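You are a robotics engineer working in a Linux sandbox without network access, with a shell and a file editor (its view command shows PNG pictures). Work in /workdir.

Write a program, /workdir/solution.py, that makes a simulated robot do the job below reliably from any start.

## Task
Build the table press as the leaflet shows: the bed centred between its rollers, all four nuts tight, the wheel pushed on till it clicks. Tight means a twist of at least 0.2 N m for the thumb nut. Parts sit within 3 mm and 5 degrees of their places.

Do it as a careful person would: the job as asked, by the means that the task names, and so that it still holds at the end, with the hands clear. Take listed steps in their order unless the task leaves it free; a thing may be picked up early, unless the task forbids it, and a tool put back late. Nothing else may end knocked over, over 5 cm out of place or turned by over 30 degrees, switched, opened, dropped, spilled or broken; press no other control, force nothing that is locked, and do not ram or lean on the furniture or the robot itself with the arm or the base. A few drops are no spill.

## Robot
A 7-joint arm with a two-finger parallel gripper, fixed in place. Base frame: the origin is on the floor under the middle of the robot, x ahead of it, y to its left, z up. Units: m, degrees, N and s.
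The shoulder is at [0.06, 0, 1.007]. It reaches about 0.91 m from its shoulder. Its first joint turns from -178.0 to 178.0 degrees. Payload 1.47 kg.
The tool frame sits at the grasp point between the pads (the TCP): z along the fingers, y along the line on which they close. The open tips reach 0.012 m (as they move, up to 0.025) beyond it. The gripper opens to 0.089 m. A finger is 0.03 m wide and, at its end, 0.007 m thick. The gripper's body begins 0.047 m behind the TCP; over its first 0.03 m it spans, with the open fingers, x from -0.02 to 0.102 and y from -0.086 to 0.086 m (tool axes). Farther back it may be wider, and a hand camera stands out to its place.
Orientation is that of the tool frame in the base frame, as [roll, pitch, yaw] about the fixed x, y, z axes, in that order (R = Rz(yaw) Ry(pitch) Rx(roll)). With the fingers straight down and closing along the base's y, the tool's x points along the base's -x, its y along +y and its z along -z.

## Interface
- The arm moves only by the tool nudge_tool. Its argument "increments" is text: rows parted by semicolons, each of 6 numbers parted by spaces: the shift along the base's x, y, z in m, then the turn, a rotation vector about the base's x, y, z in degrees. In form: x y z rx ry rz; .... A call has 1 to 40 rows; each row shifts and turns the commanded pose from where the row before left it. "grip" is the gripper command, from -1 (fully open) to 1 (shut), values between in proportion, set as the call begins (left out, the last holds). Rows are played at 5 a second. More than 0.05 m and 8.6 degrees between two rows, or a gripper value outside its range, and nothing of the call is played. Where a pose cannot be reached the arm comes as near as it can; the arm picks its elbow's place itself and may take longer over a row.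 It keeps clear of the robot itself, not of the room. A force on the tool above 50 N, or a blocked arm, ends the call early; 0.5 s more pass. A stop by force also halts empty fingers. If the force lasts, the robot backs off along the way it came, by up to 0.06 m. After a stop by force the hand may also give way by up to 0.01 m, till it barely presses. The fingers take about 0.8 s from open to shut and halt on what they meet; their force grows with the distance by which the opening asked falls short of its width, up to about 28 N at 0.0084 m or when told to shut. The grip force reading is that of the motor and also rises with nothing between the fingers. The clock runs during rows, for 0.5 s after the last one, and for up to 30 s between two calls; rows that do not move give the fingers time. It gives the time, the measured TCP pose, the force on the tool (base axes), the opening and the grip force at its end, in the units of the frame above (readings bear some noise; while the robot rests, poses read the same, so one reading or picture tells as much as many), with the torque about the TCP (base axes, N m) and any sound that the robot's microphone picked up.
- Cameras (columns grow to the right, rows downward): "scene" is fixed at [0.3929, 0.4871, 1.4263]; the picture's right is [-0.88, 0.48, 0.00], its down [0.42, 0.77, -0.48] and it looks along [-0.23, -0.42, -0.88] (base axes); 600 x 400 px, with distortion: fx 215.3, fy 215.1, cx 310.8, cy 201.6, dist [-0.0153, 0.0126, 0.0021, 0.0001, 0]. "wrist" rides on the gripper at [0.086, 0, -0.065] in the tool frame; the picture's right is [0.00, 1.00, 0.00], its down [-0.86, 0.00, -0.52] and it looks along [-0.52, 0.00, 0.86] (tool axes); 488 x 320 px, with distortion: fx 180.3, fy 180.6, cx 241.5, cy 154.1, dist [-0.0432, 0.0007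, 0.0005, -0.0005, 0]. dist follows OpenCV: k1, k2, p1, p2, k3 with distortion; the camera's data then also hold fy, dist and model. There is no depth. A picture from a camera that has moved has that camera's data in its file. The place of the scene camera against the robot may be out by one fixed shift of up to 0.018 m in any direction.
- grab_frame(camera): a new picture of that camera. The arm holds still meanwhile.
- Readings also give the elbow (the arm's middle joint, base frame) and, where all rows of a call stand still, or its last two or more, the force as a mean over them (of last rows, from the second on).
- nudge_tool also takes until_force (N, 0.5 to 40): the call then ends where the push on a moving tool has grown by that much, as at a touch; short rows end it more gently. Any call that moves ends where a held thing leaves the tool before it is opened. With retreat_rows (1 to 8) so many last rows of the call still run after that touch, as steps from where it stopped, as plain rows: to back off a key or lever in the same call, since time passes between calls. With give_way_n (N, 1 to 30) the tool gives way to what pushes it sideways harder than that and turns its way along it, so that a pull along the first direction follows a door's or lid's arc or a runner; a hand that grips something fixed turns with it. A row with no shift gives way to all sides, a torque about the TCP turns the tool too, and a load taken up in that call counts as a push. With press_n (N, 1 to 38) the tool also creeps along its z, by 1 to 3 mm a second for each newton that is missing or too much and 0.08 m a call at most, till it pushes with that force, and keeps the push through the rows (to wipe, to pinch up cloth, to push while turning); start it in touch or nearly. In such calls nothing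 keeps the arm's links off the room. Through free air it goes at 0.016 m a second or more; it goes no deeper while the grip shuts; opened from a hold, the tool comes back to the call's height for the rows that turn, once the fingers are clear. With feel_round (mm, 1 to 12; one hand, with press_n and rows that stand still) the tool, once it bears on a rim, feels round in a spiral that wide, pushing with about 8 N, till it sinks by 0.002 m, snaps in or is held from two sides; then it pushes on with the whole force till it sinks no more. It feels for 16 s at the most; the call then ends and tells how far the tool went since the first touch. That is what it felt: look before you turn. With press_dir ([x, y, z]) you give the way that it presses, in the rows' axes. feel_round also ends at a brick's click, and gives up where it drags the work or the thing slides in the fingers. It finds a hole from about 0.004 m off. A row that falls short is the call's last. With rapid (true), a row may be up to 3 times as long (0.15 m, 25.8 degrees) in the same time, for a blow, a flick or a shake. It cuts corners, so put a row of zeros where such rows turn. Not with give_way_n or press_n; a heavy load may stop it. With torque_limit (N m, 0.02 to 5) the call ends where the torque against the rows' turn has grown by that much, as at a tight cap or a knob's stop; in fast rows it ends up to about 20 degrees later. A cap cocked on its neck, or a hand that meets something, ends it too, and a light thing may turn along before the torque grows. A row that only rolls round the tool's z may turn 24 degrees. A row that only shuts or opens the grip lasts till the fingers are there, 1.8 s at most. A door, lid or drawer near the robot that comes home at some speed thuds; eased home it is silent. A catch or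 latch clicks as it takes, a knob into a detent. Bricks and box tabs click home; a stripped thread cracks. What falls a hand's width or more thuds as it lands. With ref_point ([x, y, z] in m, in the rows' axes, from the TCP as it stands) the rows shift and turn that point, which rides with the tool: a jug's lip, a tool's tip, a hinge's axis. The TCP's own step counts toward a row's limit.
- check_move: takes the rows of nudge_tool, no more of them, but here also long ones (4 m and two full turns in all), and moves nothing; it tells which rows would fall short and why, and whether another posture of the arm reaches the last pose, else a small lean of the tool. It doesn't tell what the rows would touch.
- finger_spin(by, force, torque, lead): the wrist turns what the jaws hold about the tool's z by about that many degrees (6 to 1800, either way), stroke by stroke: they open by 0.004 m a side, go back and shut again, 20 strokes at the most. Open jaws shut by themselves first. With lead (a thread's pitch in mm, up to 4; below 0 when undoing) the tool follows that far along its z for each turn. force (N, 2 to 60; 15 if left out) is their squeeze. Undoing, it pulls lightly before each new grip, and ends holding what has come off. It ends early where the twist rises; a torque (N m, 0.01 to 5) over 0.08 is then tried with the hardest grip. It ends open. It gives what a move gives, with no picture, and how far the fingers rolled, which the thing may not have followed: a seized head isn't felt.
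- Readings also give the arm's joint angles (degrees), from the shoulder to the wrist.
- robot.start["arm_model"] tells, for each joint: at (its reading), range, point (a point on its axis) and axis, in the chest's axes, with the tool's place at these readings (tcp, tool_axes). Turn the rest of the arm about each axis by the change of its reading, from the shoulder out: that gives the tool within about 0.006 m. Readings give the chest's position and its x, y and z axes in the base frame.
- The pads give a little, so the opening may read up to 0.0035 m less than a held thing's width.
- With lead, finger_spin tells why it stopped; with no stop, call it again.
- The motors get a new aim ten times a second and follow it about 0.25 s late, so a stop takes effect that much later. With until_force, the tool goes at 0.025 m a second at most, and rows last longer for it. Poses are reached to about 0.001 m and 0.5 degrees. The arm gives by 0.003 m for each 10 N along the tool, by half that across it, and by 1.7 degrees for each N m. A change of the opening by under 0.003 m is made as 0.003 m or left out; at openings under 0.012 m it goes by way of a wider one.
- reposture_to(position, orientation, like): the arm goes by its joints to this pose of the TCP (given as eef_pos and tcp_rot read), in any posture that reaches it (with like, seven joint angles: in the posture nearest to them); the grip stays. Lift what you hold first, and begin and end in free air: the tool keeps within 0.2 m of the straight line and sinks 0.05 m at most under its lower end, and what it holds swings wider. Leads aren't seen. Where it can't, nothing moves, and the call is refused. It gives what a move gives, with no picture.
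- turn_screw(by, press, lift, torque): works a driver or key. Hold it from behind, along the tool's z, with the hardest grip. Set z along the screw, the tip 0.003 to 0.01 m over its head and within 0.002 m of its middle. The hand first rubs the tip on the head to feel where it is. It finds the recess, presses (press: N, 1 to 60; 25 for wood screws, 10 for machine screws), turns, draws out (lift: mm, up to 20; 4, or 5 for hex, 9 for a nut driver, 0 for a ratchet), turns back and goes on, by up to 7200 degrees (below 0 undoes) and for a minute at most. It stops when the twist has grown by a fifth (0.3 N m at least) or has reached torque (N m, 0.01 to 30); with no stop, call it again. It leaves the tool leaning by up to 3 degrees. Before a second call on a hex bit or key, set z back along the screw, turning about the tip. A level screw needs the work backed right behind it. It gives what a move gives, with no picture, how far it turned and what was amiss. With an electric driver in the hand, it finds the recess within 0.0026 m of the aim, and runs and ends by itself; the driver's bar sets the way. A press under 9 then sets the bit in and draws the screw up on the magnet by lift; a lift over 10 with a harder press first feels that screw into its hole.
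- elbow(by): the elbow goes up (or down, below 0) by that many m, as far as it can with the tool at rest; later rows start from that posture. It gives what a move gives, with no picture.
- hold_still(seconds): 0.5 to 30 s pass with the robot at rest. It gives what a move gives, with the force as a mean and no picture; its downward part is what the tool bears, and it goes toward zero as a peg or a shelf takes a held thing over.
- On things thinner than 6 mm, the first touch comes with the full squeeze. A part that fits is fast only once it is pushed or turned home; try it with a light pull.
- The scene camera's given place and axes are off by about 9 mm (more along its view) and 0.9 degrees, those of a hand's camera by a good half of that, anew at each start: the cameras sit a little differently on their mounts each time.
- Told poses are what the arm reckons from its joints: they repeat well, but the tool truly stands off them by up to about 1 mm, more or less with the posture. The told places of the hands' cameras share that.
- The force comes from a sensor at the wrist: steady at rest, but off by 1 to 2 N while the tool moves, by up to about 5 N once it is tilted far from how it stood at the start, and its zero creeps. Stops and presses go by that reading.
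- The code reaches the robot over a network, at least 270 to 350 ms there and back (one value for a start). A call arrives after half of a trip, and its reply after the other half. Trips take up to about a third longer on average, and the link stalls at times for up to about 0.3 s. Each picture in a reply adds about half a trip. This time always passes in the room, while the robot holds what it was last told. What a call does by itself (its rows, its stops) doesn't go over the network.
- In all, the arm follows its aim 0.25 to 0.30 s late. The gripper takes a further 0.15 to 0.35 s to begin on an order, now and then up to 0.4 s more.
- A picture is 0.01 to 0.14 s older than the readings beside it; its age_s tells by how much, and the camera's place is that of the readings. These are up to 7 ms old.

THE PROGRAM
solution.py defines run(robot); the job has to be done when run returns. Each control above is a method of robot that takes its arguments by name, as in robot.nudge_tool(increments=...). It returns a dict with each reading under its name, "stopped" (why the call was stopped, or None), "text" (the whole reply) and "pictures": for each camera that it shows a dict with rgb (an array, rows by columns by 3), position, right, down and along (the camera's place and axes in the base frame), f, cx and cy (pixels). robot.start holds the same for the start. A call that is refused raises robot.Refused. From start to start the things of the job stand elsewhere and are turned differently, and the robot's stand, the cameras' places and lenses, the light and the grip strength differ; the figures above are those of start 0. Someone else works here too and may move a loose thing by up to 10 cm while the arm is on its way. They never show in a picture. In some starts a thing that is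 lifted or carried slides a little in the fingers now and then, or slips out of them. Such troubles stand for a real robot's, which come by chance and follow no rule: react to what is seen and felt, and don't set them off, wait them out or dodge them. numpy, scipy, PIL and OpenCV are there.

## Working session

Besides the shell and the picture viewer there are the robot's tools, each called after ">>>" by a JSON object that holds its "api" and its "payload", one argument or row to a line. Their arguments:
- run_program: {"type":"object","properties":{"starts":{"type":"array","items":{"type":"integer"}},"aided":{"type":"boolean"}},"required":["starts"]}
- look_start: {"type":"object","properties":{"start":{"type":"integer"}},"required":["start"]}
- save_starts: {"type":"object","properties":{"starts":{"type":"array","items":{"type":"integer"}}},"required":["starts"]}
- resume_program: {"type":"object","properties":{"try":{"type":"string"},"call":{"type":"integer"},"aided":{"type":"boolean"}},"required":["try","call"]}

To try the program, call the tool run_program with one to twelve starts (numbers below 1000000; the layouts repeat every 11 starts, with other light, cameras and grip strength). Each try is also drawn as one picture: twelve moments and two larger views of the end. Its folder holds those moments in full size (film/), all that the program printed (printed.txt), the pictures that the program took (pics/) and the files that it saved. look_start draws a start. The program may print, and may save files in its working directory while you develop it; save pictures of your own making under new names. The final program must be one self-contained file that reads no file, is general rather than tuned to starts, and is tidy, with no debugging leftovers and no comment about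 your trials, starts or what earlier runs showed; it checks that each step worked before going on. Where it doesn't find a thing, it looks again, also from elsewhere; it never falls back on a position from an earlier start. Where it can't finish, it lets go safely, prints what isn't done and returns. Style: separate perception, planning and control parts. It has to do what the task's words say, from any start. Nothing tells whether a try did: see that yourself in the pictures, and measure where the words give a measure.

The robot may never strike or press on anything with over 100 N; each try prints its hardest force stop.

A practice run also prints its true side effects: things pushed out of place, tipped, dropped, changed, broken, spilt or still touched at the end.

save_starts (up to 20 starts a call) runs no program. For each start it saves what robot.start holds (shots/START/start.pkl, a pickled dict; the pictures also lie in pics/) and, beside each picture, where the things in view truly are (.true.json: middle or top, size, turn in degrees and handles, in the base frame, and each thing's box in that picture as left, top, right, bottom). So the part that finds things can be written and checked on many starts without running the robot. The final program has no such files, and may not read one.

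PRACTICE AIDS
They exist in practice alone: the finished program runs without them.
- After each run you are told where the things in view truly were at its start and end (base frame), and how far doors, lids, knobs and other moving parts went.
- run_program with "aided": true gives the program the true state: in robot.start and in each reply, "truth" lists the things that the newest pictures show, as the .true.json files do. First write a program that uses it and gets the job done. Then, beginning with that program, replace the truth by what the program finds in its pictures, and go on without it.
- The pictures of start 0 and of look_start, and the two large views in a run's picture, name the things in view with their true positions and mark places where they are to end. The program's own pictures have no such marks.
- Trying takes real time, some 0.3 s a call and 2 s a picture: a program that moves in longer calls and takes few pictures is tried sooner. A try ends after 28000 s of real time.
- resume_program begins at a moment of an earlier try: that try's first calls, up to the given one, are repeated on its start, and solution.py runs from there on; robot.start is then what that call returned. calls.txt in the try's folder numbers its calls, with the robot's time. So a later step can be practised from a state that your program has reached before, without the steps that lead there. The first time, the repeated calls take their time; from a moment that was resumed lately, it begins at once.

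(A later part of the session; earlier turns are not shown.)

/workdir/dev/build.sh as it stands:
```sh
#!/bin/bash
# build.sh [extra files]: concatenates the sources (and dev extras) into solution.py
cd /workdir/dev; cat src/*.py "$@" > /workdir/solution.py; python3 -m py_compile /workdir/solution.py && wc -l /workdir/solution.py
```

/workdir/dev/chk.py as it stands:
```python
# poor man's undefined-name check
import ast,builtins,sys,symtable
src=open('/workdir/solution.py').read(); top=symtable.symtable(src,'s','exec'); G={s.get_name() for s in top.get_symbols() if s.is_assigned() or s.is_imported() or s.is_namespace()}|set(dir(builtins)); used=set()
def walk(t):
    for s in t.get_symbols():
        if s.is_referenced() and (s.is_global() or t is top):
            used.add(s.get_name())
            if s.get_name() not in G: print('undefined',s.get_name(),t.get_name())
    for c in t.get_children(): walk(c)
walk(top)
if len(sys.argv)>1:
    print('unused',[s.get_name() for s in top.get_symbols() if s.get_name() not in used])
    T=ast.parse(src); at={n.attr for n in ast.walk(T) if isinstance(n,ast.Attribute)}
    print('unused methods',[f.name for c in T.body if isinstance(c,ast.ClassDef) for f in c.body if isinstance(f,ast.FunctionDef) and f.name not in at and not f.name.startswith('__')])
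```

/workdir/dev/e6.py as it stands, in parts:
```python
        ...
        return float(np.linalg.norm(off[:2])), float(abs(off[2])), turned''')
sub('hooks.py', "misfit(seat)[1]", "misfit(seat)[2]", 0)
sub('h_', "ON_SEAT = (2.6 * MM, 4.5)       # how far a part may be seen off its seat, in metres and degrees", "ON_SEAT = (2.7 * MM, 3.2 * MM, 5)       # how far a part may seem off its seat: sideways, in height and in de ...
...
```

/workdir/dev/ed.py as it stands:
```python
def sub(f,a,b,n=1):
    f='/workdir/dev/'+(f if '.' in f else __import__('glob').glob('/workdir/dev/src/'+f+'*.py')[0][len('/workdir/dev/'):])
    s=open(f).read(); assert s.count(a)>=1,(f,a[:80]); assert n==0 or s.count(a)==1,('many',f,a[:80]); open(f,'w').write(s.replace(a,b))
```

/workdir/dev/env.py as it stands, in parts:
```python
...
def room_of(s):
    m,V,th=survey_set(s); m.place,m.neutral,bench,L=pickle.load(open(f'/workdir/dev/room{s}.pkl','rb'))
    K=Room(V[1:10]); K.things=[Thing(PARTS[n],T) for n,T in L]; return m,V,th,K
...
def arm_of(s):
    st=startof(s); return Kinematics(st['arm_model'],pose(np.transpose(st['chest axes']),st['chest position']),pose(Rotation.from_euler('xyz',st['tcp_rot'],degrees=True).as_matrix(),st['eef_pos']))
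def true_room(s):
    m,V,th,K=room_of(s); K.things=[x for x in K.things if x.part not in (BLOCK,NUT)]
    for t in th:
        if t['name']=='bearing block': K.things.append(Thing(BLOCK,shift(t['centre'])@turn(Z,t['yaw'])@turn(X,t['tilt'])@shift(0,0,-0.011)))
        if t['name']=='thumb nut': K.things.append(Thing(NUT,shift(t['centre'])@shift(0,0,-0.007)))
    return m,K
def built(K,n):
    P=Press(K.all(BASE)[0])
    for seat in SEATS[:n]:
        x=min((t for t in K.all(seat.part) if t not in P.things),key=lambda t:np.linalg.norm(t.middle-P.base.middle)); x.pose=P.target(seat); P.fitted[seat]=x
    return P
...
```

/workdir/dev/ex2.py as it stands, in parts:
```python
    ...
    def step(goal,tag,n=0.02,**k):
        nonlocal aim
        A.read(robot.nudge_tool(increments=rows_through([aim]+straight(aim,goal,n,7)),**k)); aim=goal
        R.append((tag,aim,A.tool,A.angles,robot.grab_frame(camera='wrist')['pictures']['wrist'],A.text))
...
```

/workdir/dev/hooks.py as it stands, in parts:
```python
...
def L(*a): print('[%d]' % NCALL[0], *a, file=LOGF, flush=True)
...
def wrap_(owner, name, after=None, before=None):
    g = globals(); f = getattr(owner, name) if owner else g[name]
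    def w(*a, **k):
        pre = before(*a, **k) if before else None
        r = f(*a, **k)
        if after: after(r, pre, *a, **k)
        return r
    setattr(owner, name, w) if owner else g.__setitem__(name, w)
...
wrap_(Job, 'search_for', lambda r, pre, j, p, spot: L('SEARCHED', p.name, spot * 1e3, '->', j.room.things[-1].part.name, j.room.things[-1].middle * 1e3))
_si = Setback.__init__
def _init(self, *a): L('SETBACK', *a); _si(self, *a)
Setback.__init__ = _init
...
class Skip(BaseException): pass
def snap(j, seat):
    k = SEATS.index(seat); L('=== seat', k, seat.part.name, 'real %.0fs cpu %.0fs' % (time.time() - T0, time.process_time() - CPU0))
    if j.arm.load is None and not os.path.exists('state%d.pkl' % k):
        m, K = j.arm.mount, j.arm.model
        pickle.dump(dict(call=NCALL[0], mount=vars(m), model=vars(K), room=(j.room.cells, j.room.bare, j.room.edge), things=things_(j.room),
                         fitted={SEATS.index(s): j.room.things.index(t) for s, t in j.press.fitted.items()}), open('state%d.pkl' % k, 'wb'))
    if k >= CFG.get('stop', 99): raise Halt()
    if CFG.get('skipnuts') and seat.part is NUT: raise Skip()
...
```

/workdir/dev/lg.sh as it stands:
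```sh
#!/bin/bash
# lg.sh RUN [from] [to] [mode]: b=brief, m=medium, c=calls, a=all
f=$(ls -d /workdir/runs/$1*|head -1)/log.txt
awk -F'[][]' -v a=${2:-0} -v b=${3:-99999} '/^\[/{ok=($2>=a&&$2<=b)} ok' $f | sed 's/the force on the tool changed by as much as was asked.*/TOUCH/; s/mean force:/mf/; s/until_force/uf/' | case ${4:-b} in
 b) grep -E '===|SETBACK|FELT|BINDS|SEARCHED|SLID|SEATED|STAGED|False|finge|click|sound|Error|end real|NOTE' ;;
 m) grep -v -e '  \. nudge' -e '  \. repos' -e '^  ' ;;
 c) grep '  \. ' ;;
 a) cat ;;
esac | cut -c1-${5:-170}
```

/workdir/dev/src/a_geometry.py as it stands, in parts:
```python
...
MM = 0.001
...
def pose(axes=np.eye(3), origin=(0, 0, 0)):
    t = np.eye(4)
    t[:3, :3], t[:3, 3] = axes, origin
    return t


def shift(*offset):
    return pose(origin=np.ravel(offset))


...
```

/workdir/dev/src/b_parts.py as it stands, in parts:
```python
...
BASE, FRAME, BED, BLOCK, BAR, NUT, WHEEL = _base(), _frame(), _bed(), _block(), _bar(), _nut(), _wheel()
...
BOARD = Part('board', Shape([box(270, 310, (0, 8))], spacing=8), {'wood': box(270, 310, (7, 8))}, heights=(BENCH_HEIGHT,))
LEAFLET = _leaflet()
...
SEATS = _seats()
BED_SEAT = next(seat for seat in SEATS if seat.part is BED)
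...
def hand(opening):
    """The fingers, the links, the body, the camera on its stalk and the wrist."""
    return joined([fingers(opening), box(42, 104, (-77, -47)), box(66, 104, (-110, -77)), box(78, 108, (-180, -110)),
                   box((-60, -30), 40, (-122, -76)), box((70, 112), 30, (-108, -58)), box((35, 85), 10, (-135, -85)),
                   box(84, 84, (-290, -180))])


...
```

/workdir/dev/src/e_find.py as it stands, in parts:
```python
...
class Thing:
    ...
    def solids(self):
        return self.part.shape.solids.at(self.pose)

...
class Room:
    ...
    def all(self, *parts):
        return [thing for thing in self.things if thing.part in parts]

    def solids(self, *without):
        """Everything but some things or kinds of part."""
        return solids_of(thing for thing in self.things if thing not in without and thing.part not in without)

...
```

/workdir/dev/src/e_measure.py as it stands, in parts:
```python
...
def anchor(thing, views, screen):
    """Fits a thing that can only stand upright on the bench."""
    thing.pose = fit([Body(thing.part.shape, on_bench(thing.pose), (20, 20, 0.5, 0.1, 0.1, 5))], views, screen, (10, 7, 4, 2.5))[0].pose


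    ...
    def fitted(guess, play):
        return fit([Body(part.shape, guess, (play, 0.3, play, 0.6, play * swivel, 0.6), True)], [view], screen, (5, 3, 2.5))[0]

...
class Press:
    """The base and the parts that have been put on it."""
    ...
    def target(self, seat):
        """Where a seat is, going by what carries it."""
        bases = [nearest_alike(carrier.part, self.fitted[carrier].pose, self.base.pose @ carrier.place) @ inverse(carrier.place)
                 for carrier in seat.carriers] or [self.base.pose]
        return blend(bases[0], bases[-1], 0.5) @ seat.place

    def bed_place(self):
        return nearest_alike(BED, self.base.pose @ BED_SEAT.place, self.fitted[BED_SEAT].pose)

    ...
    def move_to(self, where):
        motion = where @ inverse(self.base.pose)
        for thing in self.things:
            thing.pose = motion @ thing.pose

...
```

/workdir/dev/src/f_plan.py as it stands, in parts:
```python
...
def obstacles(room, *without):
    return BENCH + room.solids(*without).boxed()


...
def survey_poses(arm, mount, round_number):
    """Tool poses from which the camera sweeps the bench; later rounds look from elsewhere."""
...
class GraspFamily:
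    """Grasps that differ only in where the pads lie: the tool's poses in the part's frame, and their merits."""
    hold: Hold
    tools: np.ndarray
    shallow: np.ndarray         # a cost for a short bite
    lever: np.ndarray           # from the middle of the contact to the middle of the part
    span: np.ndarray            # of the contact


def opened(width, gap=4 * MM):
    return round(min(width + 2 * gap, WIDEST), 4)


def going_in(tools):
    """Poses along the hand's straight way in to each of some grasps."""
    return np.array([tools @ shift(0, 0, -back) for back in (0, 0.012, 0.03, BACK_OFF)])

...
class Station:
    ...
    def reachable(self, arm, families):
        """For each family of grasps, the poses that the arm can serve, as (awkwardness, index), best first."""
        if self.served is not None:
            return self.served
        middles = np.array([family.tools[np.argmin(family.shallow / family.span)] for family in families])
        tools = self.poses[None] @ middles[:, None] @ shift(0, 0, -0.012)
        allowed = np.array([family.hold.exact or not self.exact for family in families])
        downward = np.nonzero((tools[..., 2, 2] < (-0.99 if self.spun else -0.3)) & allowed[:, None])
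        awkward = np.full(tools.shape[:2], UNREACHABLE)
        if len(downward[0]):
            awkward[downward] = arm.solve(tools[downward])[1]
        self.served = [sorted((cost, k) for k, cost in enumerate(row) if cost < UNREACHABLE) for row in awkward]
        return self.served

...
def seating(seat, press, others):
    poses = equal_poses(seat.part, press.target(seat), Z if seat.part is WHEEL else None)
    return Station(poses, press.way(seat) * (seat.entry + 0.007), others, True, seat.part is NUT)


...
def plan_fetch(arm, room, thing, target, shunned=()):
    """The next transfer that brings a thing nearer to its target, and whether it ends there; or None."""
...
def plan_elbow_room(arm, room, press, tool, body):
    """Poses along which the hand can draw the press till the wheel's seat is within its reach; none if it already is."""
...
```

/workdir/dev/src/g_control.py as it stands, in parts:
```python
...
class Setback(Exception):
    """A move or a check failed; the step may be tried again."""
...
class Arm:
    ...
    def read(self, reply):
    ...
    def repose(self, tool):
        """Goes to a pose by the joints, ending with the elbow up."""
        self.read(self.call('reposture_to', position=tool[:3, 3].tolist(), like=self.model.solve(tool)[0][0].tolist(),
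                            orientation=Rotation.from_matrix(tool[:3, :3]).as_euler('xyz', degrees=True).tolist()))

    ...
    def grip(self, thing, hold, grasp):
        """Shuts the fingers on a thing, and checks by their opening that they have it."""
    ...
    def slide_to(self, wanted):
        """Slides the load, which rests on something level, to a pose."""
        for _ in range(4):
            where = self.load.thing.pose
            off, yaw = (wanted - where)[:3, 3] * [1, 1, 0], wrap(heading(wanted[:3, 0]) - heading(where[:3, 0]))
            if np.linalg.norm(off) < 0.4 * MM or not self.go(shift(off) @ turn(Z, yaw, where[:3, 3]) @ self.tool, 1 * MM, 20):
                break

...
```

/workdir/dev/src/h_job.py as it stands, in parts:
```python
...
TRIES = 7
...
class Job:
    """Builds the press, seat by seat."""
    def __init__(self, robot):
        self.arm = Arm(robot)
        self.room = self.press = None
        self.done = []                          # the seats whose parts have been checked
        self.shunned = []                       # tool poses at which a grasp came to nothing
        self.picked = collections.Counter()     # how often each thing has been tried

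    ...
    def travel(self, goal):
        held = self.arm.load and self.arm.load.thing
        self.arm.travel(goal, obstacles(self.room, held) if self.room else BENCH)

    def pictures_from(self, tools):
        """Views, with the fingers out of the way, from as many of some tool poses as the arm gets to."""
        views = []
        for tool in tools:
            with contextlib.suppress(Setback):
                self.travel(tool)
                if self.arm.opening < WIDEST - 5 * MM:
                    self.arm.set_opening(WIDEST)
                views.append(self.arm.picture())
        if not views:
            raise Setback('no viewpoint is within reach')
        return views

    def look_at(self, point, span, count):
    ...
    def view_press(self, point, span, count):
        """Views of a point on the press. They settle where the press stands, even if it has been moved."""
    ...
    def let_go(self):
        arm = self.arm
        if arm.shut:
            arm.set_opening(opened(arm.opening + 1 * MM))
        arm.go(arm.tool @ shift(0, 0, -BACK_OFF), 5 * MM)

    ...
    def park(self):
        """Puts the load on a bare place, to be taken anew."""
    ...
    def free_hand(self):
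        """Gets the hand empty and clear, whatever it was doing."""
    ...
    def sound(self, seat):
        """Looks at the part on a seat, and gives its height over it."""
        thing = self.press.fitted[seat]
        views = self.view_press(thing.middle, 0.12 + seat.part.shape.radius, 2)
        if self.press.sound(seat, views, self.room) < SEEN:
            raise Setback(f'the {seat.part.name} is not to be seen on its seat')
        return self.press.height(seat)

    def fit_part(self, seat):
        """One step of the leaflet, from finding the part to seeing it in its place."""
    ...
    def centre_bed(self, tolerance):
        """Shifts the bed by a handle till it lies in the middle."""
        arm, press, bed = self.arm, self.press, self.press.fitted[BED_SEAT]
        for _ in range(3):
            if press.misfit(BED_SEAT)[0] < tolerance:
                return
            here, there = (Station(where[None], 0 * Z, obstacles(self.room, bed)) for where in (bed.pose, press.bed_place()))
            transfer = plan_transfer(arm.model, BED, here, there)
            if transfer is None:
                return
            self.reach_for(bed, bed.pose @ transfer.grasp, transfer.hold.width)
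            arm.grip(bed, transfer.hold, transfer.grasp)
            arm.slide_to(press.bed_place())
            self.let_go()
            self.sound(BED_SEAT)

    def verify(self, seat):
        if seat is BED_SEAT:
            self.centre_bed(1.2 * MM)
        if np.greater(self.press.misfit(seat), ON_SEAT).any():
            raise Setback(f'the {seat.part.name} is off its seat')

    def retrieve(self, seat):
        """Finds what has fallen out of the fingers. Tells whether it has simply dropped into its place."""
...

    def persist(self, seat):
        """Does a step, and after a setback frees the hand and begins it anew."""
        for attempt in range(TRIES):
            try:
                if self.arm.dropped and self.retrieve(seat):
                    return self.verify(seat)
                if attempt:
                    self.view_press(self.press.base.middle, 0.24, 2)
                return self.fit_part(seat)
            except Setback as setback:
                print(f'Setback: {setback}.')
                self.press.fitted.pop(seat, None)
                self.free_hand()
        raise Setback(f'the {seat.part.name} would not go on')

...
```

```bash
cd /workdir/dev; cat > e9.py <<'EOF'
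from ed import sub
sub('f_', '''        middles = np.array([family.tools[np.argmin(family.shallow / family.span)] for family in families])
        tools = self.poses[None] @ middles[:, None] @ shift(0, 0, -0.012)
''','''        tools = self.poses[None] @ np.array([family.shallowest for family in families])[:, None]
''')
sub('f_', '''    span: np.ndarray            # of the contact

''','''    span: np.ndarray            # of the contact

    @functools.cached_property
    def shallowest(self):
        """The grasp in the middle of the family, with the shortest bite."""
        axes = self.tools[0, :3, :3]
        places = self.tools[:, :3, 3] @ axes
        return pose(axes, axes @ [*places[:, :2].mean(0), places[:, 2].min()])

''')
EOF
python3 e9.py; python3 t22.py | sed '/---/,$d' | cut -c1-170; cat > t23.py <<'EOF'
exec(open('/workdir/dev/env.py').read())
for s in map(int,sys.argv[1:]):
    m,V,th,_=room_of(s); m,K=true_room(s); arm=arm_of(s)
    for t in K.all(LEAFLET,BOARD): anchor(t,V[1:10],K.solids(t,BOARD))
    P=Press(K.all(BASE)[0]); out=[]; t0=time.time()
    for seat in SEATS:
        x=min((t for t in K.all(seat.part) if t not in P.things),key=lambda t:np.linalg.norm(t.middle-P.base.middle)); w=''
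        for _ in range(4):
            tr,fin=plan_fetch(arm,K,x,seating(seat,P,obstacles(K,x))); w+='%.0f'%tr.cost+('' if fin else '>') if tr else 'NONE'
            if fin: break
            x.pose=tr.target
        x.pose=P.target(seat); P.fitted[seat]=x; out.append(seat.part.name.split()[-1][:3]+' '+w)
        if seat is SEATS[0]:
            path=plan_elbow_room(arm,K,P,tr.target@tr.grasp,hand(0.016))
            if path: P.move_to(path[-1]); out.append('DRAG')
    print(s,' | '.join(out),'%.0fs'%(time.time()-t0),flush=True)
EOF
(python3 t23.py 0 1 2 3 4 5 > /tmp/a.txt 2>&1 & python3 t23.py 6 7 8 9 10 > /tmp/b.txt 2>&1; wait); cat /tmp/a.txt /tmp/b.txt
```

```text
hd 63 lean 52 False a 2.7 c 0.8 [array([ True]), array([False]), array([False]), array([False]), array([ True]), array([False]), array([False]), array([ True]), array([Fa
hd 63 lean 60 False a 3.6 c 0.5 [array([ True]), array([ True]), array([ True]), array([ True]), array([ True]), array([ True]), array([ True]), array([ True]), array([ T
hd 63 lean 68 False a 5.0 c 0.4 [array([ True]), array([ True]), array([ True]), array([ True]), array([ True]), array([ True]), array([ True]), array([ True]), array([ T
hd 63 lean 67 False a 5.0 c 0.4 [array([ True]), array([ True]), array([ True]), array([ True]), array([ True]), array([ True]), array([ True]), array([ True]), array([ T
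hd 63 lean 60 False a 3.6 c 0.5 [array([ True]), array([ True]), array([ True]), array([ True]), array([ True]), array([ True]), array([ True]), array([ True]), array([ T
hd 63 lean 52 False a 2.7 c 0.8 [array([ True]), array([False]), array([False]), array([False]), array([ True]), array([False]), array([False]), array([ True]), array([Fa
[array([0.416, 0.232]), array([0.328, 0.324]), array([0.024, 0.62 ])]
c10.3 w28 [-1  3 15] lean 60/60 j4 39/108 j5 80/45 j6 32/82 j7 -98/-154 False 2.9002299308776855
0.0 c10.9 w28 [ 0 -1 14] lean 52/52 j4 37/133 j5 63/67 j6 32/59 j7 -83/-152 | c0.7 w23 [ 0  0 13] lean 8/8 j4 134/69 j5 -10/-1 j6 37/74 j7 -46/-4
29.999999999999996 c10.3 w28 [-1  3 15] lean 60/60 j4 39/108 j5 80/45 j6 32/82 j7 -98/-154 | c0.8 w23 [ 0  0 11] lean 0/0 j4 138/84 j5 -0/-0 j6 30/60 j7 -87/-4
59.99999999999999 c10.5 w28 [-1  3 15] lean 60/60 j4 39/83 j5 80/27 j6 32/99 j7 -98/-159 | c0.7 w23 [ 0  0 13] lean 8/8 j4 134/69 j5 11/-1 j6 36/74 j7 51/-4
90.0 c18.4 w28 [ 0 -1 14] lean 52/52 j4 37/156 j5 63/-146 j6 32/39 j7 -83/169 | c0.7 w23 [ 0  0 13] lean 8/8 j4 132/69 j5 6/-1 j6 40/74 j7 26/-4
119.99999999999999 NONE | c0.7 w23 [ 0  0 13] lean 8/8 j4 130/69 j5 1/-1 j6 41/74 j7 2/-4
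150.0 c13.5 w28 [ 0 -1 14] lean 52/52 j4 37/150 j5 63/105 j6 32/46 j7 -83/-159 | c0.7 w23 [ 0  0 13] lean 8/8 j4 131/69 j5 -5/-1 j6 40/74 j7 -22/-4
[0.   0.   0.03]
0 fra 1 | fra 0 | rol 1 | bed 1 | rol 1 | blo 1 | blo 1 | bar 1 | bar 1 | nut 1 | nut 1 | nut 1 | nut 1 | whe 4 35s
1 fra 0 | fra 2 | rol 1 | bed 0 | rol 2 | blo 1 | blo 1 | bar 1 | bar 2 | nut 1 | nut 1 | nut 1 | nut 1 | whe 5 13s
2 fra 5 | fra 3 | rol 1 | bed 1 | rol 1 | blo 1>5>1 | blo 10>1 | bar 2 | bar 2 | nut 1 | nut 1 | nut 1 | nut 1 | whe 3 59s
3 fra 1 | DRAG | fra 1 | rol 1 | bed 1 | rol 1 | blo 1 | blo 1 | bar 1>8 | bar 1 | nut 1 | nut 1 | nut 1 | nut 1 | whe 5 41s
4 fra 0 | fra 1 | rol 1 | bed 0 | rol 2 | blo 1 | blo 5>1 | bar 3 | bar 1 | nut 1 | nut 1 | nut 1 | nut 1 | whe 5 15s
5 fra 5 | fra 1 | rol 1 | bed 1 | rol 1 | blo 1>1 | blo 1 | bar 1 | bar 1 | nut 1 | nut 1 | nut 1 | nut 1 | whe 6 14s
6 fra 2 | fra 1 | rol 1 | bed 0 | rol 1 | blo 1 | blo 1 | bar 2 | bar 2 | nut 1 | nut 1 | nut 1 | nut 1 | whe 1>5 41s
7 fra 0 | DRAG | fra 5 | rol 1 | bed 1 | rol 1 | blo 1 | blo 1 | bar 2>8 | bar 1 | nut 1 | nut 1 | nut 1 | nut 1 | whe 4 40s
8 fra 0 | fra 0 | rol 1 | bed 0 | rol 2 | blo 5>1 | blo 1 | bar 3 | bar 1 | nut 1 | nut 1 | nut 1 | nut 1 | whe 6 14s
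9 fra 0 | fra 2 | rol 1 | bed 1 | rol 1 | blo 5 | blo 1 | bar 1 | bar 1 | nut 1 | nut 1 | nut 1 | nut 1 | whe 5 12s
10 fra 0 | fra 0 | rol 1 | bed 0 | rol 1 | blo 1 | blo 1>1 | bar 1 | bar 2 | nut 1 | nut 1 | nut 1 | nut 1 | whe 3 18s
```

```bash
cd /workdir/dev; cat > e10.py <<'EOF'
from ed import sub
a=open('src/h_job.py').read()
i=a.index('    def persist(self, seat):')
a=a[:i]+'''    def persist(self, step, *arguments):
        """Does a step, and after a setback frees the hand and begins it anew."""
        for attempt in range(TRIES):
            try:
                return step(*arguments, attempt > 0)
            except Exception as setback:
                print(f'Setback: {setback}.')
                self.free_hand()
        raise Setback(f'{TRIES} tries in a row have failed')

    def fit(self, seat, again):
        self.press.fitted.pop(seat, None)
        if self.arm.dropped and self.retrieve(seat):
            self.verify(seat)
        else:
            if again:
                self.view_press(self.press.base.middle, 0.24, 2)
            self.fit_part(seat)
        self.done.append(seat)

    def finish(self, again):
        """Sees that the bed has stayed in the middle, and takes the hand away."""
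        self.sound(BED_SEAT)
        self.centre_bed(2.2 * MM)
        self.travel(survey_poses(self.arm.model, self.arm.mount, 0)[1])

    def build(self):
        if self.press is None:
            self.persist(self.survey)
        for seat in SEATS[len(self.done):]:
            self.persist(self.fit, seat)
        self.persist(self.finish)


def run(robot):
    job = Job(robot)
    try:
        job.build()
        print('The press is built.')
    except Setback as setback:
        lacking = ', '.join(seat.part.name for seat in SEATS if seat not in job.done)
        print(f'Stopped: {setback}. Not fitted: {lacking}.')
'''
open('/tmp/h_try.py','w').write(a)
EOF
grep -n "def contain\|def gaps\|def grown\|def cross\|def hide" src/a_geometry.py; sed -n 1,40p src/a_geometry.py
```

```text
144:    def grown(self, by):
154:    def cross(self, starts, ends):
175:    def hide(self, points, eye):
179:    def contain(self, points):
182:    def gaps(self, other, enough=0.03):
"""Builds the table press of the leaflet with a 7-joint arm and its wrist camera.

Layout of this file:
  1. geometry   - poses, solids and the shapes of the parts and of the hand
  2. perception - pictures in, poses out
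  3. planning   - poses in, grasps and paths out
  4. control    - the only code that moves the robot
  5. the job    - the leaflet's steps, each one checked

Lengths are in metres, angles in degrees, poses are 4 x 4 matrices.
"""
import collections
import contextlib
import functools
import itertools
import re
from dataclasses import dataclass, field

import cv2
import numpy as np
from scipy.spatial.transform import Rotation

# =============================================================================
# 1. Geometry
# =============================================================================

MM = 0.001
X, Y, Z = np.eye(3)


def unit(v):
    v = np.asarray(v, float)
    return v / np.maximum(np.linalg.norm(v, axis=-1, keepdims=True), 1e-12)


def pose(axes=np.eye(3), origin=(0, 0, 0)):
    t = np.eye(4)
    t[:3, :3], t[:3, 3] = axes, origin
    return t
```

```bash
cd /workdir/dev; cat > e10.py <<'EOF'
from ed import sub
a=open('src/h_job.py').read()
i=a.index('    def persist(self, seat):')
a=a[:i]+'''    def fit(self, seat):
        self.press.fitted.pop(seat, None)
        if self.arm.dropped and self.retrieve(seat):
            return self.verify(seat)
        if self.shaken:
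            self.view_press(self.press.base.middle, 0.24, 2)
        self.fit_part(seat)

    def finish(self):
        """Sees that the bed has stayed in the middle, and takes the hand away."""
        self.sound(BED_SEAT)
        self.centre_bed(2.2 * MM)
        self.travel(survey_poses(self.arm.model, self.arm.mount, 0)[1])

    def persist(self, step, *arguments):
        """Does a step, and after a setback frees the hand and begins it anew."""
        for attempt in range(TRIES):
            self.shaken = attempt > 0
            try:
                return step(*arguments)
            except Exception as setback:
                print(f'Setback: {setback}.')
                self.free_hand()
        raise Setback(f'{TRIES} tries in a row have failed')

    def build(self):
        if self.press is None:
            self.persist(self.survey)
        for seat in SEATS[len(self.done):]:
            self.persist(self.fit, seat)
            self.done.append(seat)
        self.persist(self.finish)


def run(robot):
    job = Job(robot)
    try:
        job.build()
        print('The press is built.')
    except Setback as setback:
        lacking = [seat.part.name for seat in SEATS if seat not in job.done] or ['the last check of the bed']
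        print(f'Stopped: {setback}. Not done: {", ".join(lacking)}.')
'''
open('src/h_job.py','w').write(a)
sub('h_','''        self.done = []                          # the seats whose parts have been checked
''','''        self.done = []                          # the seats whose parts have been checked
        self.shaken = False                     # whether the step in hand has had a setback
''')
sub('h_','''            arm.grip(bed, transfer.hold, transfer.grasp)
            arm.slide_to(press.bed_place())
            self.let_go()
''','''            try:
                arm.grip(bed, transfer.hold, transfer.grasp)
                arm.slide_to(press.bed_place())
            finally:
                self.let_go()
''')
sub('h_','''            if not views:
                arm.repose(tools[0])
''','''            if not views:
                with contextlib.suppress(Setback):
                    arm.repose(tools[0])
''')
sub('h_','''        with contextlib.suppress(Setback):
            if arm.load:
                self.park()
''','''        with contextlib.suppress(Exception):
            if arm.load:
                self.park()
''')
sub('hooks.py','''def snap(j, seat):
''','''def snap(j, step, seat=None):
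    if seat is None: return L('=== ' + step.__name__)
''')
sub('hooks.py','''_si = Setback.__init__
''','''def _free(j):
    e = __import__('sys').exc_info()[1]
    if not isinstance(e, Setback): L('Error', traceback.format_exc())
wrap_(Job, 'free_hand', before=_free)
_si = Setback.__init__
''')
EOF
python3 e10.py; echo '{}' > cfg.json; ./build.sh hooks.py; python3 chk.py
```

```text
2350 /workdir/solution.py
```

>>> {"api": "run_program", "payload": {
  "starts": [22,24,32,23,28,25]
}}

```text
start 22: the program ran to its end; ended at 1937 s after 751 calls; force stops 0; side effects: none; picture: runs/022_start22/film.png
truly, at the start (base frame, m): press base middle [0.414, 0.412, 0.805], turned -10.0 degrees; side frame middle [-0.025, 0.656, 0.785], turned 106.0 degrees; side frame middle [0.191, 0.697, 0.793], turned 138.0 degrees; bare roller middle [0.467, 0.104, 0.764], turned 46.0 degrees; felted roller middle [0.523, 0.147, 0.764], turned 46.0 degrees; press bed middle [0.211, 0.566, 0.772], turned -45.0 degrees; bearing block middle [0.39, 0.186, 0.759], turned 180.0 degrees; bridge bar middle [0.042, 0.528, 0.761], turned 25.0 degrees; bearing block middle [0.684, 0.336, 0.751], turned 110.0 degrees; bridge bar middle [0.335, 0.549, 0.761], turned -45.0 degrees; thumb nut middle [0.603, 0.278, 0.755], turned -44.0 degrees; thumb nut middle [0.551, 0.225, 0.755], turned -44.0 degrees; thumb nut middle [0.592, 0.167, 0.755], turned -44.0 degrees; thumb nut middle [0.642, 0.118, 0.755], turned -44.0 degrees; star wheel middle [0.676, 0.203, 0.765], turned -44.0 degrees
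truly, at the end (base frame, m): press base middle [0.414, 0.412, 0.805], turned -10.0 degrees; side frame middle [0.15, 0.636, 0.793], turned 123.0 degrees; side frame middle [0.354, 0.423, 0.801], turned -10.0 degrees; bare roller middle [0.467, 0.104, 0.764], turned 46.0 degrees; felted roller middle [0.523, 0.147, 0.764], turned 46.0 degrees; press bed middle [0.211, 0.566, 0.772], turned -45.0 degrees; bearing block middle [0.39, 0.186, 0.759], turned 180.0 degrees; bridge bar middle [0.042, 0.528, 0.761], turned 25.0 degrees; bearing block middle [0.684, 0.336, 0.751], turned 110.0 degrees; bridge bar middle [0.335, 0.549, 0.761], turned -45.0 degrees; thumb nut middle [0.603, 0.278, 0.755], turned -44.0 degrees; thumb nut middle [0.551, 0.225, 0.755], turned -44.0 degrees; thumb nut middle [0.592, 0.167, 0.755], turned -44.0 degrees; thumb nut middle [0.642, 0.118, 0.755], turned -44.0 degrees; star wheel middle [0.676, 0.203, 0.765], turned -44.0 degrees
Setback: the side frame slipped out of the fingers.
solution.py:910: RuntimeWarning: invalid value encountered in divide
  kernel = inner / inner.sum() - (rim & ~gap) / (rim & ~gap).sum()
Setback: the side frame is not to be found.
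Setback: the side frame is not to be found.
Setback: the side frame is not to be found.
Setback: the side frame is not to be found.
Setback: the side frame is not to be found.
Setback: the side frame is not to be found.
EXC Setback('7 tries in a row have failed')

start 24: the program ran to its end; ended at 4075 s after 1364 calls; force stops 0; side effects: none; picture: runs/022_start24/film.png
truly, at the start (base frame, m): press base middle [0.517, 0.425, 0.805], turned 131.0 degrees; side frame middle [0.211, 0.81, 0.785], turned 88.0 degrees; side frame middle [0.083, 0.706, 0.785], turned -164.0 degrees; bare roller middle [0.56, 0.112, 0.764], turned 45.0 degrees; felted roller middle [0.616, 0.154, 0.764], turned 45.0 degrees; press bed middle [0.282, 0.566, 0.772], turned -45.0 degrees; bearing block middle [0.63, 0.374, 0.751], turned -137.0 degrees; bridge bar middle [0.191, 0.428, 0.759], turned -115.0 degrees; bearing block middle [0.798, 0.448, 0.751], turned -42.0 degrees; bridge bar middle [0.413, 0.53, 0.761], turned 160.0 degrees; thumb nut middle [0.698, 0.285, 0.755], turned -45.0 degrees; thumb nut middle [0.645, 0.232, 0.755], turned -45.0 degrees; thumb nut middle [0.676, 0.16, 0.755], turned 129.0 degrees; thumb nut middle [0.735, 0.124, 0.755], turned -45.0 degrees; star wheel middle [0.77, 0.209, 0.765], turned -45.0 degrees; frame board middle [0.274, 0.575, 0.753], turned -45.0 degrees
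truly, at the end (base frame, m): press base middle [0.517, 0.425, 0.805], turned 131.0 degrees; side frame middle [0.557, 0.38, 0.801], turned 131.0 degrees; side frame middle [0.477, 0.471, 0.801], turned -49.0 degrees; felted roller middle [0.511, 0.432, 0.816], turned 42.0 degrees; press bed middle [0.516, 0.426, 0.806], turned -49.0 degrees; bearing block middle [0.561, 0.376, 0.834], turned -49.0 degrees; bridge bar middle [0.191, 0.428, 0.759], turned -115.0 degrees; bearing block middle [0.798, 0.448, 0.751], turned -42.0 degrees; bridge bar middle [0.413, 0.53, 0.761], turned 160.0 degrees; thumb nut middle [0.698, 0.285, 0.755], turned -45.0 degrees; thumb nut middle [0.645, 0.232, 0.755], turned -45.0 degrees; thumb nut middle [0.676, 0.16, 0.755], turned 129.0 degrees; thumb nut middle [0.735, 0.124, 0.755], turned -45.0 degrees; star wheel middle [0.77, 0.209, 0.765], turned -45.0 degrees
Setback: the bearing block is not to be found.
Setback: the bearing block is not to be found.
Setback: the bearing block is not to be found.
Setback: the bearing block is not to be found.
Setback: the bearing block is not to be found.
Setback: the bearing block is not to be found.
Setback: the bearing block is not to be found.
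EXC Setback('7 tries in a row have failed')

start 32: the program ran to its end; ended at 2222 s after 579 calls; force stops 0; side effects: none; picture: runs/022_start32/film.png
truly, at the start (base frame, m): press base middle [0.463, 0.319, 0.805], turned -44.0 degrees; side frame middle [0.256, 0.622, 0.793], turned -23.0 degrees; side frame middle [0.102, 0.634, 0.785], turned 144.0 degrees; bare roller middle [0.524, 0.006, 0.764], turned 45.0 degrees; felted roller middle [0.581, 0.048, 0.764], turned 45.0 degrees; press bed middle [0.241, 0.448, 0.772], turned -42.0 degrees; bearing block middle [0.565, 0.171, 0.759], turned -45.0 degrees; bridge bar middle [0.266, 0.293, 0.761], turned -58.0 degrees; bearing block middle [0.834, 0.162, 0.751], turned -149.0 degrees; bridge bar middle [0.406, 0.492, 0.761], turned -147.0 degrees; thumb nut middle [0.663, 0.179, 0.755], turned -45.0 degrees; thumb nut middle [0.61, 0.126, 0.755], turned -45.0 degrees; thumb nut middle [0.651, 0.068, 0.755], turned -45.0 degrees; thumb nut middle [0.719, 0.015, 0.755], turned -16.0 degrees; star wheel middle [0.735, 0.103, 0.765], turned -45.0 degrees; press leaflet middle [0.571, 0.543, 0.873], turned -47.0 degrees
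truly, at the end (base frame, m): press base middle [0.463, 0.319, 0.805], turned -44.0 degrees; side frame middle [0.419, 0.361, 0.801], turned -43.0 degrees; side frame middle [0.507, 0.278, 0.801], turned 137.0 degrees; bare roller middle [0.463, 0.32, 0.778], turned -133.0 degrees; felted roller middle [0.47, 0.313, 0.816], turned -133.0 degrees; press bed middle [0.463, 0.318, 0.806], turned 136.0 degrees; bearing block middle [0.415, 0.365, 0.834], turned -43.0 degrees; bridge bar middle [0.511, 0.273, 0.859], turned -43.0 degrees; bearing block middle [0.511, 0.274, 0.834], turned 137.0 degrees; bridge bar middle [0.416, 0.365, 0.859], turned 137.0 degrees; thumb nut middle [0.482, 0.243, 0.863], turned -142.0 degrees; thumb nut middle [0.54, 0.304, 0.863], turned -40.0 degrees; thumb nut middle [0.444, 0.395, 0.863], turned 14.0 degrees; thumb nut middle [0.386, 0.334, 0.863], turned 134.0 degrees; star wheel middle [0.534, 0.253, 0.816], turned -135.0 degrees; roller board middle [0.62, 0.073, 0.747], turned -45.0 degrees
BUILT

start 23: the program ran to its end; ended at 2498 s after 968 calls; force stops 0; side effects: none; picture: runs/022_start23/film.png
truly, at the start (base frame, m): press base middle [0.382, 0.274, 0.805], turned -133.0 degrees; side frame middle [-0.022, 0.542, 0.785], turned -59.0 degrees; side frame middle [0.182, 0.764, 0.785], turned 34.0 degrees; bare roller middle [0.489, 0.041, 0.764], turned 45.0 degrees; felted roller middle [0.546, 0.083, 0.764], turned 45.0 degrees; press bed middle [0.211, 0.496, 0.772], turned -45.0 degrees; bearing block middle [0.374, 0.084, 0.752], turned 31.0 degrees; bridge bar middle [0.093, 0.377, 0.758], turned -123.0 degrees; bearing block middle [0.692, 0.237, 0.752], turned 66.0 degrees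; bridge bar middle [0.354, 0.454, 0.759], turned 154.0 degrees; thumb nut middle [0.625, 0.191, 0.755], turned -168.0 degrees; thumb nut middle [0.59, 0.155, 0.755], turned 62.0 degrees; thumb nut middle [0.615, 0.103, 0.755], turned -45.0 degrees; thumb nut middle [0.665, 0.054, 0.755], turned -45.0 degrees; star wheel middle [0.699, 0.138, 0.765], turned -45.0 degrees; roller board middle [0.585, 0.108, 0.747], turned -45.0 degrees
truly, at the end (base frame, m): press base middle [0.382, 0.274, 0.805], turned -133.0 degrees; side frame middle [-0.023, 0.541, 0.785], turned -60.0 degrees; side frame middle [0.423, 0.318, 0.801], turned -133.0 degrees; bare roller middle [0.489, 0.041, 0.764], turned 45.0 degrees; felted roller middle [0.546, 0.083, 0.764], turned 45.0 degrees; press bed middle [0.211, 0.496, 0.772], turned -45.0 degrees; bearing block middle [0.374, 0.084, 0.752], turned 31.0 degrees; bridge bar middle [0.093, 0.377, 0.758], turned -123.0 degrees; bearing block middle [0.692, 0.237, 0.752], turned 66.0 degrees; bridge bar middle [0.354, 0.454, 0.759], turned 154.0 degrees; thumb nut middle [0.625, 0.191, 0.755], turned -168.0 degrees; thumb nut middle [0.59, 0.155, 0.755], turned 62.0 degrees; thumb nut middle [0.615, 0.103, 0.755], turned -45.0 degrees; thumb nut middle [0.665, 0.054, 0.755], turned -45.0 degrees; star wheel middle [0.699, 0.138, 0.765], turned -45.0 degrees
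Setback: the side frame slipped out of the fingers.
solution.py:910: RuntimeWarning: invalid value encountered in divide
  kernel = inner / inner.sum() - (rim & ~gap) / (rim & ~gap).sum()
Setback: the side frame is not to be found.
Setback: the side frame is not to be found.
Setback: the side frame is not to be found.
Setback: the side frame is not to be found.
Setback: the side frame is not to be found.
Setback: the side frame is not to be found.
Setback: the side frame is not to be found.
Setback: the side frame is not to be found.
EXC Setback('7 tries in a row have failed')

start 28: the program ran to its end; ended at 2690 s after 708 calls; force stops 0; side effects: none; picture: runs/022_start28/film.png
truly, at the start (base frame, m): press base middle [0.376, 0.379, 0.805], turned 9.0 degrees; side frame middle [0.039, 0.698, 0.785], turned -37.0 degrees; side frame middle [0.163, 0.767, 0.79], turned 7.0 degrees; bare roller middle [0.454, 0.076, 0.764], turned 45.0 degrees; felted roller middle [0.51, 0.119, 0.764], turned 45.0 degrees; press bed middle [0.176, 0.531, 0.772], turned -45.0 degrees; bearing block middle [0.484, 0.287, 0.752], turned 102.0 degrees; bridge bar middle [0.146, 0.343, 0.761], turned -31.0 degrees; bearing block middle [0.655, 0.335, 0.751], turned -96.0 degrees; bridge bar middle [0.3, 0.513, 0.761], turned -45.0 degrees; thumb nut middle [0.592, 0.25, 0.755], turned -45.0 degrees; thumb nut middle [0.531, 0.203, 0.755], turned 42.0 degrees; thumb nut middle [0.58, 0.139, 0.755], turned -45.0 degrees; thumb nut middle [0.629, 0.089, 0.755], turned -45.0 degrees; star wheel middle [0.655, 0.178, 0.765], turned 69.0 degrees; frame board middle [0.168, 0.539, 0.753], turned -45.0 degrees
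truly, at the end (base frame, m): press base middle [0.376, 0.379, 0.805], turned 9.0 degrees; side frame middle [0.436, 0.388, 0.801], turned -171.0 degrees; side frame middle [0.316, 0.369, 0.801], turned 9.0 degrees; bare roller middle [0.376, 0.378, 0.778], turned 99.0 degrees; felted roller middle [0.385, 0.38, 0.816], turned -81.0 degrees; press bed middle [0.376, 0.378, 0.806], turned -170.0 degrees; bearing block middle [0.311, 0.368, 0.834], turned -171.0 degrees; bridge bar middle [0.441, 0.389, 0.859], turned 8.0 degrees; bearing block middle [0.441, 0.389, 0.834], turned 9.0 degrees; bridge bar middle [0.311, 0.368, 0.859], turned 8.0 degrees; thumb nut middle [0.448, 0.348, 0.863], turned -157.0 degrees; thumb nut middle [0.435, 0.431, 0.863], turned 36.0 degrees; thumb nut middle [0.304, 0.41, 0.863], turned 138.0 degrees; thumb nut middle [0.317, 0.327, 0.863], turned 171.0 degrees; star wheel middle [0.634, 0.343, 0.757], turned 15.0 degrees; roller board middle [0.549, 0.143, 0.747], turned -45.0 degrees
Setback: the star wheel slipped out of the fingers.
Setback: no grasp suits the star wheel.
Setback: no grasp suits the star wheel.
Setback: no grasp suits the star wheel.
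Setback: no grasp suits the star wheel.
Setback: no grasp suits the star wheel.
Setback: no grasp suits the star wheel.
EXC Setback('7 tries in a row have failed')

start 25: the program ran to its end; ended at 2289 s after 584 calls; force stops 0; side effects: none; picture: runs/022_start25/film.png
truly, at the start (base frame, m): press base middle [0.495, 0.33, 0.805], turned 47.0 degrees; side frame middle [0.157, 0.702, 0.785], turned -58.0 degrees; side frame middle [0.31, 0.682, 0.792], turned -69.0 degrees; bare roller middle [0.56, 0.041, 0.764], turned 45.0 degrees; felted roller middle [0.616, 0.083, 0.764], turned 45.0 degrees; press bed middle [0.267, 0.482, 0.772], turned -47.0 degrees; bearing block middle [0.593, 0.253, 0.751], turned 135.0 degrees; bridge bar middle [0.321, 0.327, 0.748], turned -44.0 degrees; bearing block middle [0.76, 0.279, 0.751], turned -118.0 degrees; bridge bar middle [0.419, 0.483, 0.761], turned 135.0 degrees; thumb nut middle [0.685, 0.217, 0.755], turned 50.0 degrees; thumb nut middle [0.645, 0.161, 0.755], turned -45.0 degrees; thumb nut middle [0.686, 0.103, 0.755], turned -45.0 degrees; thumb nut middle [0.735, 0.054, 0.755], turned -45.0 degrees; star wheel middle [0.77, 0.138, 0.765], turned -45.0 degrees; frame board middle [0.259, 0.49, 0.753], turned -47.0 degrees
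truly, at the end (base frame, m): press base middle [0.461, 0.306, 0.805], turned 73.0 degrees; side frame middle [0.479, 0.364, 0.801], turned -107.0 degrees; side frame middle [0.444, 0.248, 0.801], turned 73.0 degrees; felted roller middle [0.464, 0.314, 0.816], turned 163.0 degrees; press bed middle [0.46, 0.306, 0.806], turned -107.0 degrees; bearing block middle [0.442, 0.242, 0.834], turned 73.0 degrees; bridge bar middle [0.441, 0.243, 0.859], turned 73.0 degrees; bearing block middle [0.48, 0.369, 0.834], turned -107.0 degrees; bridge bar middle [0.481, 0.369, 0.859], turned 73.0 degrees; thumb nut middle [0.52, 0.357, 0.863], turned -72.0 degrees; thumb nut middle [0.44, 0.382, 0.863], turned 145.0 degrees; thumb nut middle [0.401, 0.256, 0.863], turned 113.0 degrees; thumb nut middle [0.482, 0.231, 0.863], turned -169.0 degrees; star wheel middle [0.489, 0.398, 0.816], turned -17.0 degrees; frame board middle [0.259, 0.49, 0.753], turned -47.0 degrees; roller board middle [0.656, 0.108, 0.747], turned -45.0 degrees
BUILT
```

```bash
cd /workdir/dev; for s in 22 23; do echo "--- $s"; ./lg.sh 022_start$s 0 9999 m 190 | head -42; done
```

```text
--- 22
[0] === survey
[19] calibrate sup 0.67 v0,1,2,3,4,5,6,7,8 [ 1.5  -1.16 15.96 -0.01  0.09  0.1 ] [416.49 412.13 740.16] -10.06223088117684
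[19] stock True leaflet 0.62 [554 620] | base 0.62 [416 412] | board 0.77 [564 171] | board 0.47 [205 576] | bed 0.72 [214 568] | frame 0.53 [194 698] | frame 0.50 [-23 658] | wheel 0.64 [67
[23] follow v9,10 True [-0.74 -0.88 -1.04 -0.02  0.06  0.11] z 739.1
[37] calibrate sup 0.66 v11,12,13,14,15,16 [ 0.31 -1.24 16.58 -0.25  0.21  0.08] [415.66 411.13 740.33] -10.116785652376771
[37] === seat 0 side frame real 224s cpu 53s
[45] recognise side frame True v17,18,19 score 0.70 at [192.69 696.65 793.16] up [-0. -0.  1.] moved [-1.   -1.08 -0.8 ]
[45] plan side frame final cost 1.5 w16 tip [ 0. -5. 62.] lean 15/15 3.7s
[48] still_there v20 [-0.28  0.18  0.05 -0.01  0.04 -0.02]
[54] held v21 sup 0.72 n 179  d [ 0.61 -0.04 -0.19] [-0.33 -0.07  0.18]
[59] held v22 sup 0.75 n 179  d [ 0.71  0.07 -0.33] [-0.28 -0.12  0.12]
[59] follow v22 True [-0.11  0.21 -0.29  0.11  0.06  0.12] z 740.0
[61] held v23 sup 0.72 n 178  d [ 0.72  0.04 -0.32] [-0.25 -0.11  0.14]
[61] follow v23 True [ 0.18  0.01 -0.15 -0.05 -0.11 -0.07] z 739.9
[65] BINDS
[70] slid in True side frame end off goal (base axes) [-0.37  0.76  0.77] ang 0.5
[77] follow v24,25 True [-0.53 -0.26 -0.1  -0.15  0.03  0.1 ] z 739.8
[77] refine side frame v24,25 sup 0.81 off [-0.06  0.89  0.8 ] -> [-0.3   0.77  0.61] ang 0.2
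[77] refine side frame v24,25 sup 0.81 off [-0.06  0.89  1.04] -> [-0.31  0.78  0.62] ang 0.2
[77] SEATED side frame [-0.3  0.8  0.6] ang 0.2
[77] === seat 1 side frame real 359s cpu 63s
[84] recognise side frame True v26,27,28 score 0.70 at [-23.29 656.87 785.2 ] up [-0. -0.  1.] moved [-0.48 -1.04 -0.95]
[84] plan side frame final cost 0.4 w16 tip [ 0.  0. 58.] lean 0/0 0.3s
[87] still_there v29 [ 0.03 -0.11  0.09 -0.06 -0.04 -0.04]
[93] held v30 sup 0.72 n 180  d [0.   0.06 0.11] [-0.64 -0.01  0.05]
[96] SETBACK the side frame slipped out of the fingers
[175] SETBACK the arm fell short
[176] SETBACK the robot refused a move (it found no way there; nothing moved)
[177] SETBACK the arm fell short
[199] SETBACK the side frame is not to be found
[207] follow v73,74 True [ 0.3  -0.03  0.08 -0.07 -0.01 -0.05] z 739.9
[284] SETBACK the arm fell short
[285] SETBACK the robot refused a move (it found no way there; nothing moved)
[286] SETBACK the arm fell short
[308] SETBACK the side frame is not to be found
[316] follow v117,118 True [-0.07 -0.06 -0.02  0.    0.05  0.03] z 739.9
[393] SETBACK the arm fell short
[394] SETBACK the robot refused a move (it found no way there; nothing moved)
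[395] SETBACK the arm fell short
[417] SETBACK the side frame is not to be found
[425] follow v161,162 True [-0.03 -0.18 -0.09  0.03 -0.08 -0.03] z 739.8
[502] SETBACK the arm fell short
--- 23
[0] === survey
[19] calibrate sup 0.62 v0,1,2,3,4,5,6,7,8 [ 6.18 -2.   -3.16  0.57  0.03  0.12] [381.5  273.5  739.95] -132.62104792471928
[19] stock True leaflet 0.59 [515 573] | base 0.57 [382 274] | board 0.76 [585 108] | board 0.58 [203 504] | bed 0.74 [212 496] | frame 0.50 [-22 542] | frame 0.41 [182 764] | wheel 0.63 [69
[23] follow v9,10 True [-0.13 -0.11  0.11 -0.1  -0.08  0.04] z 740.1
[36] calibrate sup 0.63 v11,12,13,14,15,16 [ 5.2  -3.04 -2.63  0.41  0.34 -0.05] [381.64 273.42 740.01] -132.3274719413239
[36] === seat 0 side frame real 235s cpu 54s
[43] recognise side frame True v17,18,19 score 0.67 at [-21.98 541.72 785.08] up [ 0. -0.  1.] moved [ 0.33 -0.   -0.6 ]
[43] plan side frame final cost 0.4 w16 tip [ 0.  0. 58.] lean 0/0 3.2s
[46] still_there v20 [-0.28 -0.18  0.11 -0.02  0.06 -0.08]
[52] SETBACK the side frame slipped out of the fingers
[134] SETBACK the arm fell short
[135] SETBACK the robot refused a move (it found no way there; nothing moved)
[136] SETBACK the arm fell short
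[158] SETBACK the side frame is not to be found
[166] follow v63,64 True [ 0.17 -0.1  -0.23 -0.07 -0.12  0.  ] z 739.8
[173] recognise side frame True v65,66,67 score 0.69 at [181.73 764.2  785.36] up [ 0. -0.  1.] moved [ 0.21 -0.18 -0.52]
[173] plan side frame final cost 1.5 w16 tip [ 0.  7. 69.] lean 30/30 0.6s
[176] still_there v68 [ 0.47 -0.04  0.11  0.1  -0.08  0.29]
[182] held v69 sup 0.77 n 171  d [ 0.25 -0.3  -0.06] [ 0.17 -0.2  -0.45]
[187] held v70 sup 0.72 n 173 SLID d [ 0.68 -0.18  3.45] [ 0.19 -2.87 -0.49]
[187] follow v70 True [ 0.54  1.45  0.23  0.27  0.11 -0.42] z 740.0
[189] held v71 sup 0.70 n 173  d [-0.03 -0.07 -0.  ] [ 0.04 -0.03  0.01]
[189] follow v71 True [-0.16 -0.26 -0.15 -0.12 -0.02  0.05] z 739.9
[193] BINDS
[196] BINDS
[201] slid in True side frame end off goal (base axes) [-0.11 -1.09  1.19] ang 0.5
[208] follow v72,73 True [-0.13 -0.62 -0.21 -0.52  0.11 -0.1 ] z 739.7
[208] refine side frame v72,73 sup 0.78 off [-0.42 -0.77  1.18] -> [-0.08 -0.43  1.07] ang 0.8
[208] refine side frame v72,73 sup 0.78 off [-0.42 -0.77  0.97] -> [-0.08 -0.42  1.06] ang 0.8
[208] SEATED side frame [-0.1 -0.4  1.1] ang 0.8
[208] === seat 1 side frame real 639s cpu 105s
[284] SETBACK the arm fell short
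[285] SETBACK the robot refused a move (it found no way there; nothing moved)
[286] SETBACK the arm fell short
[308] SETBACK the side frame is not to be found
[316] follow v116,117 True [-0.   -0.47  0.16  0.19 -0.09  0.21] z 739.8
[392] SETBACK the arm fell short
[393] SETBACK the robot refused a move (it found no way there; nothing moved)
[394] SETBACK the arm fell short
[416] SETBACK the side frame is not to be found
[424] follow v160,161 True [-0.17  0.03  0.09  0.03 -0.05  0.04] z 739.9
[500] SETBACK the arm fell short
```

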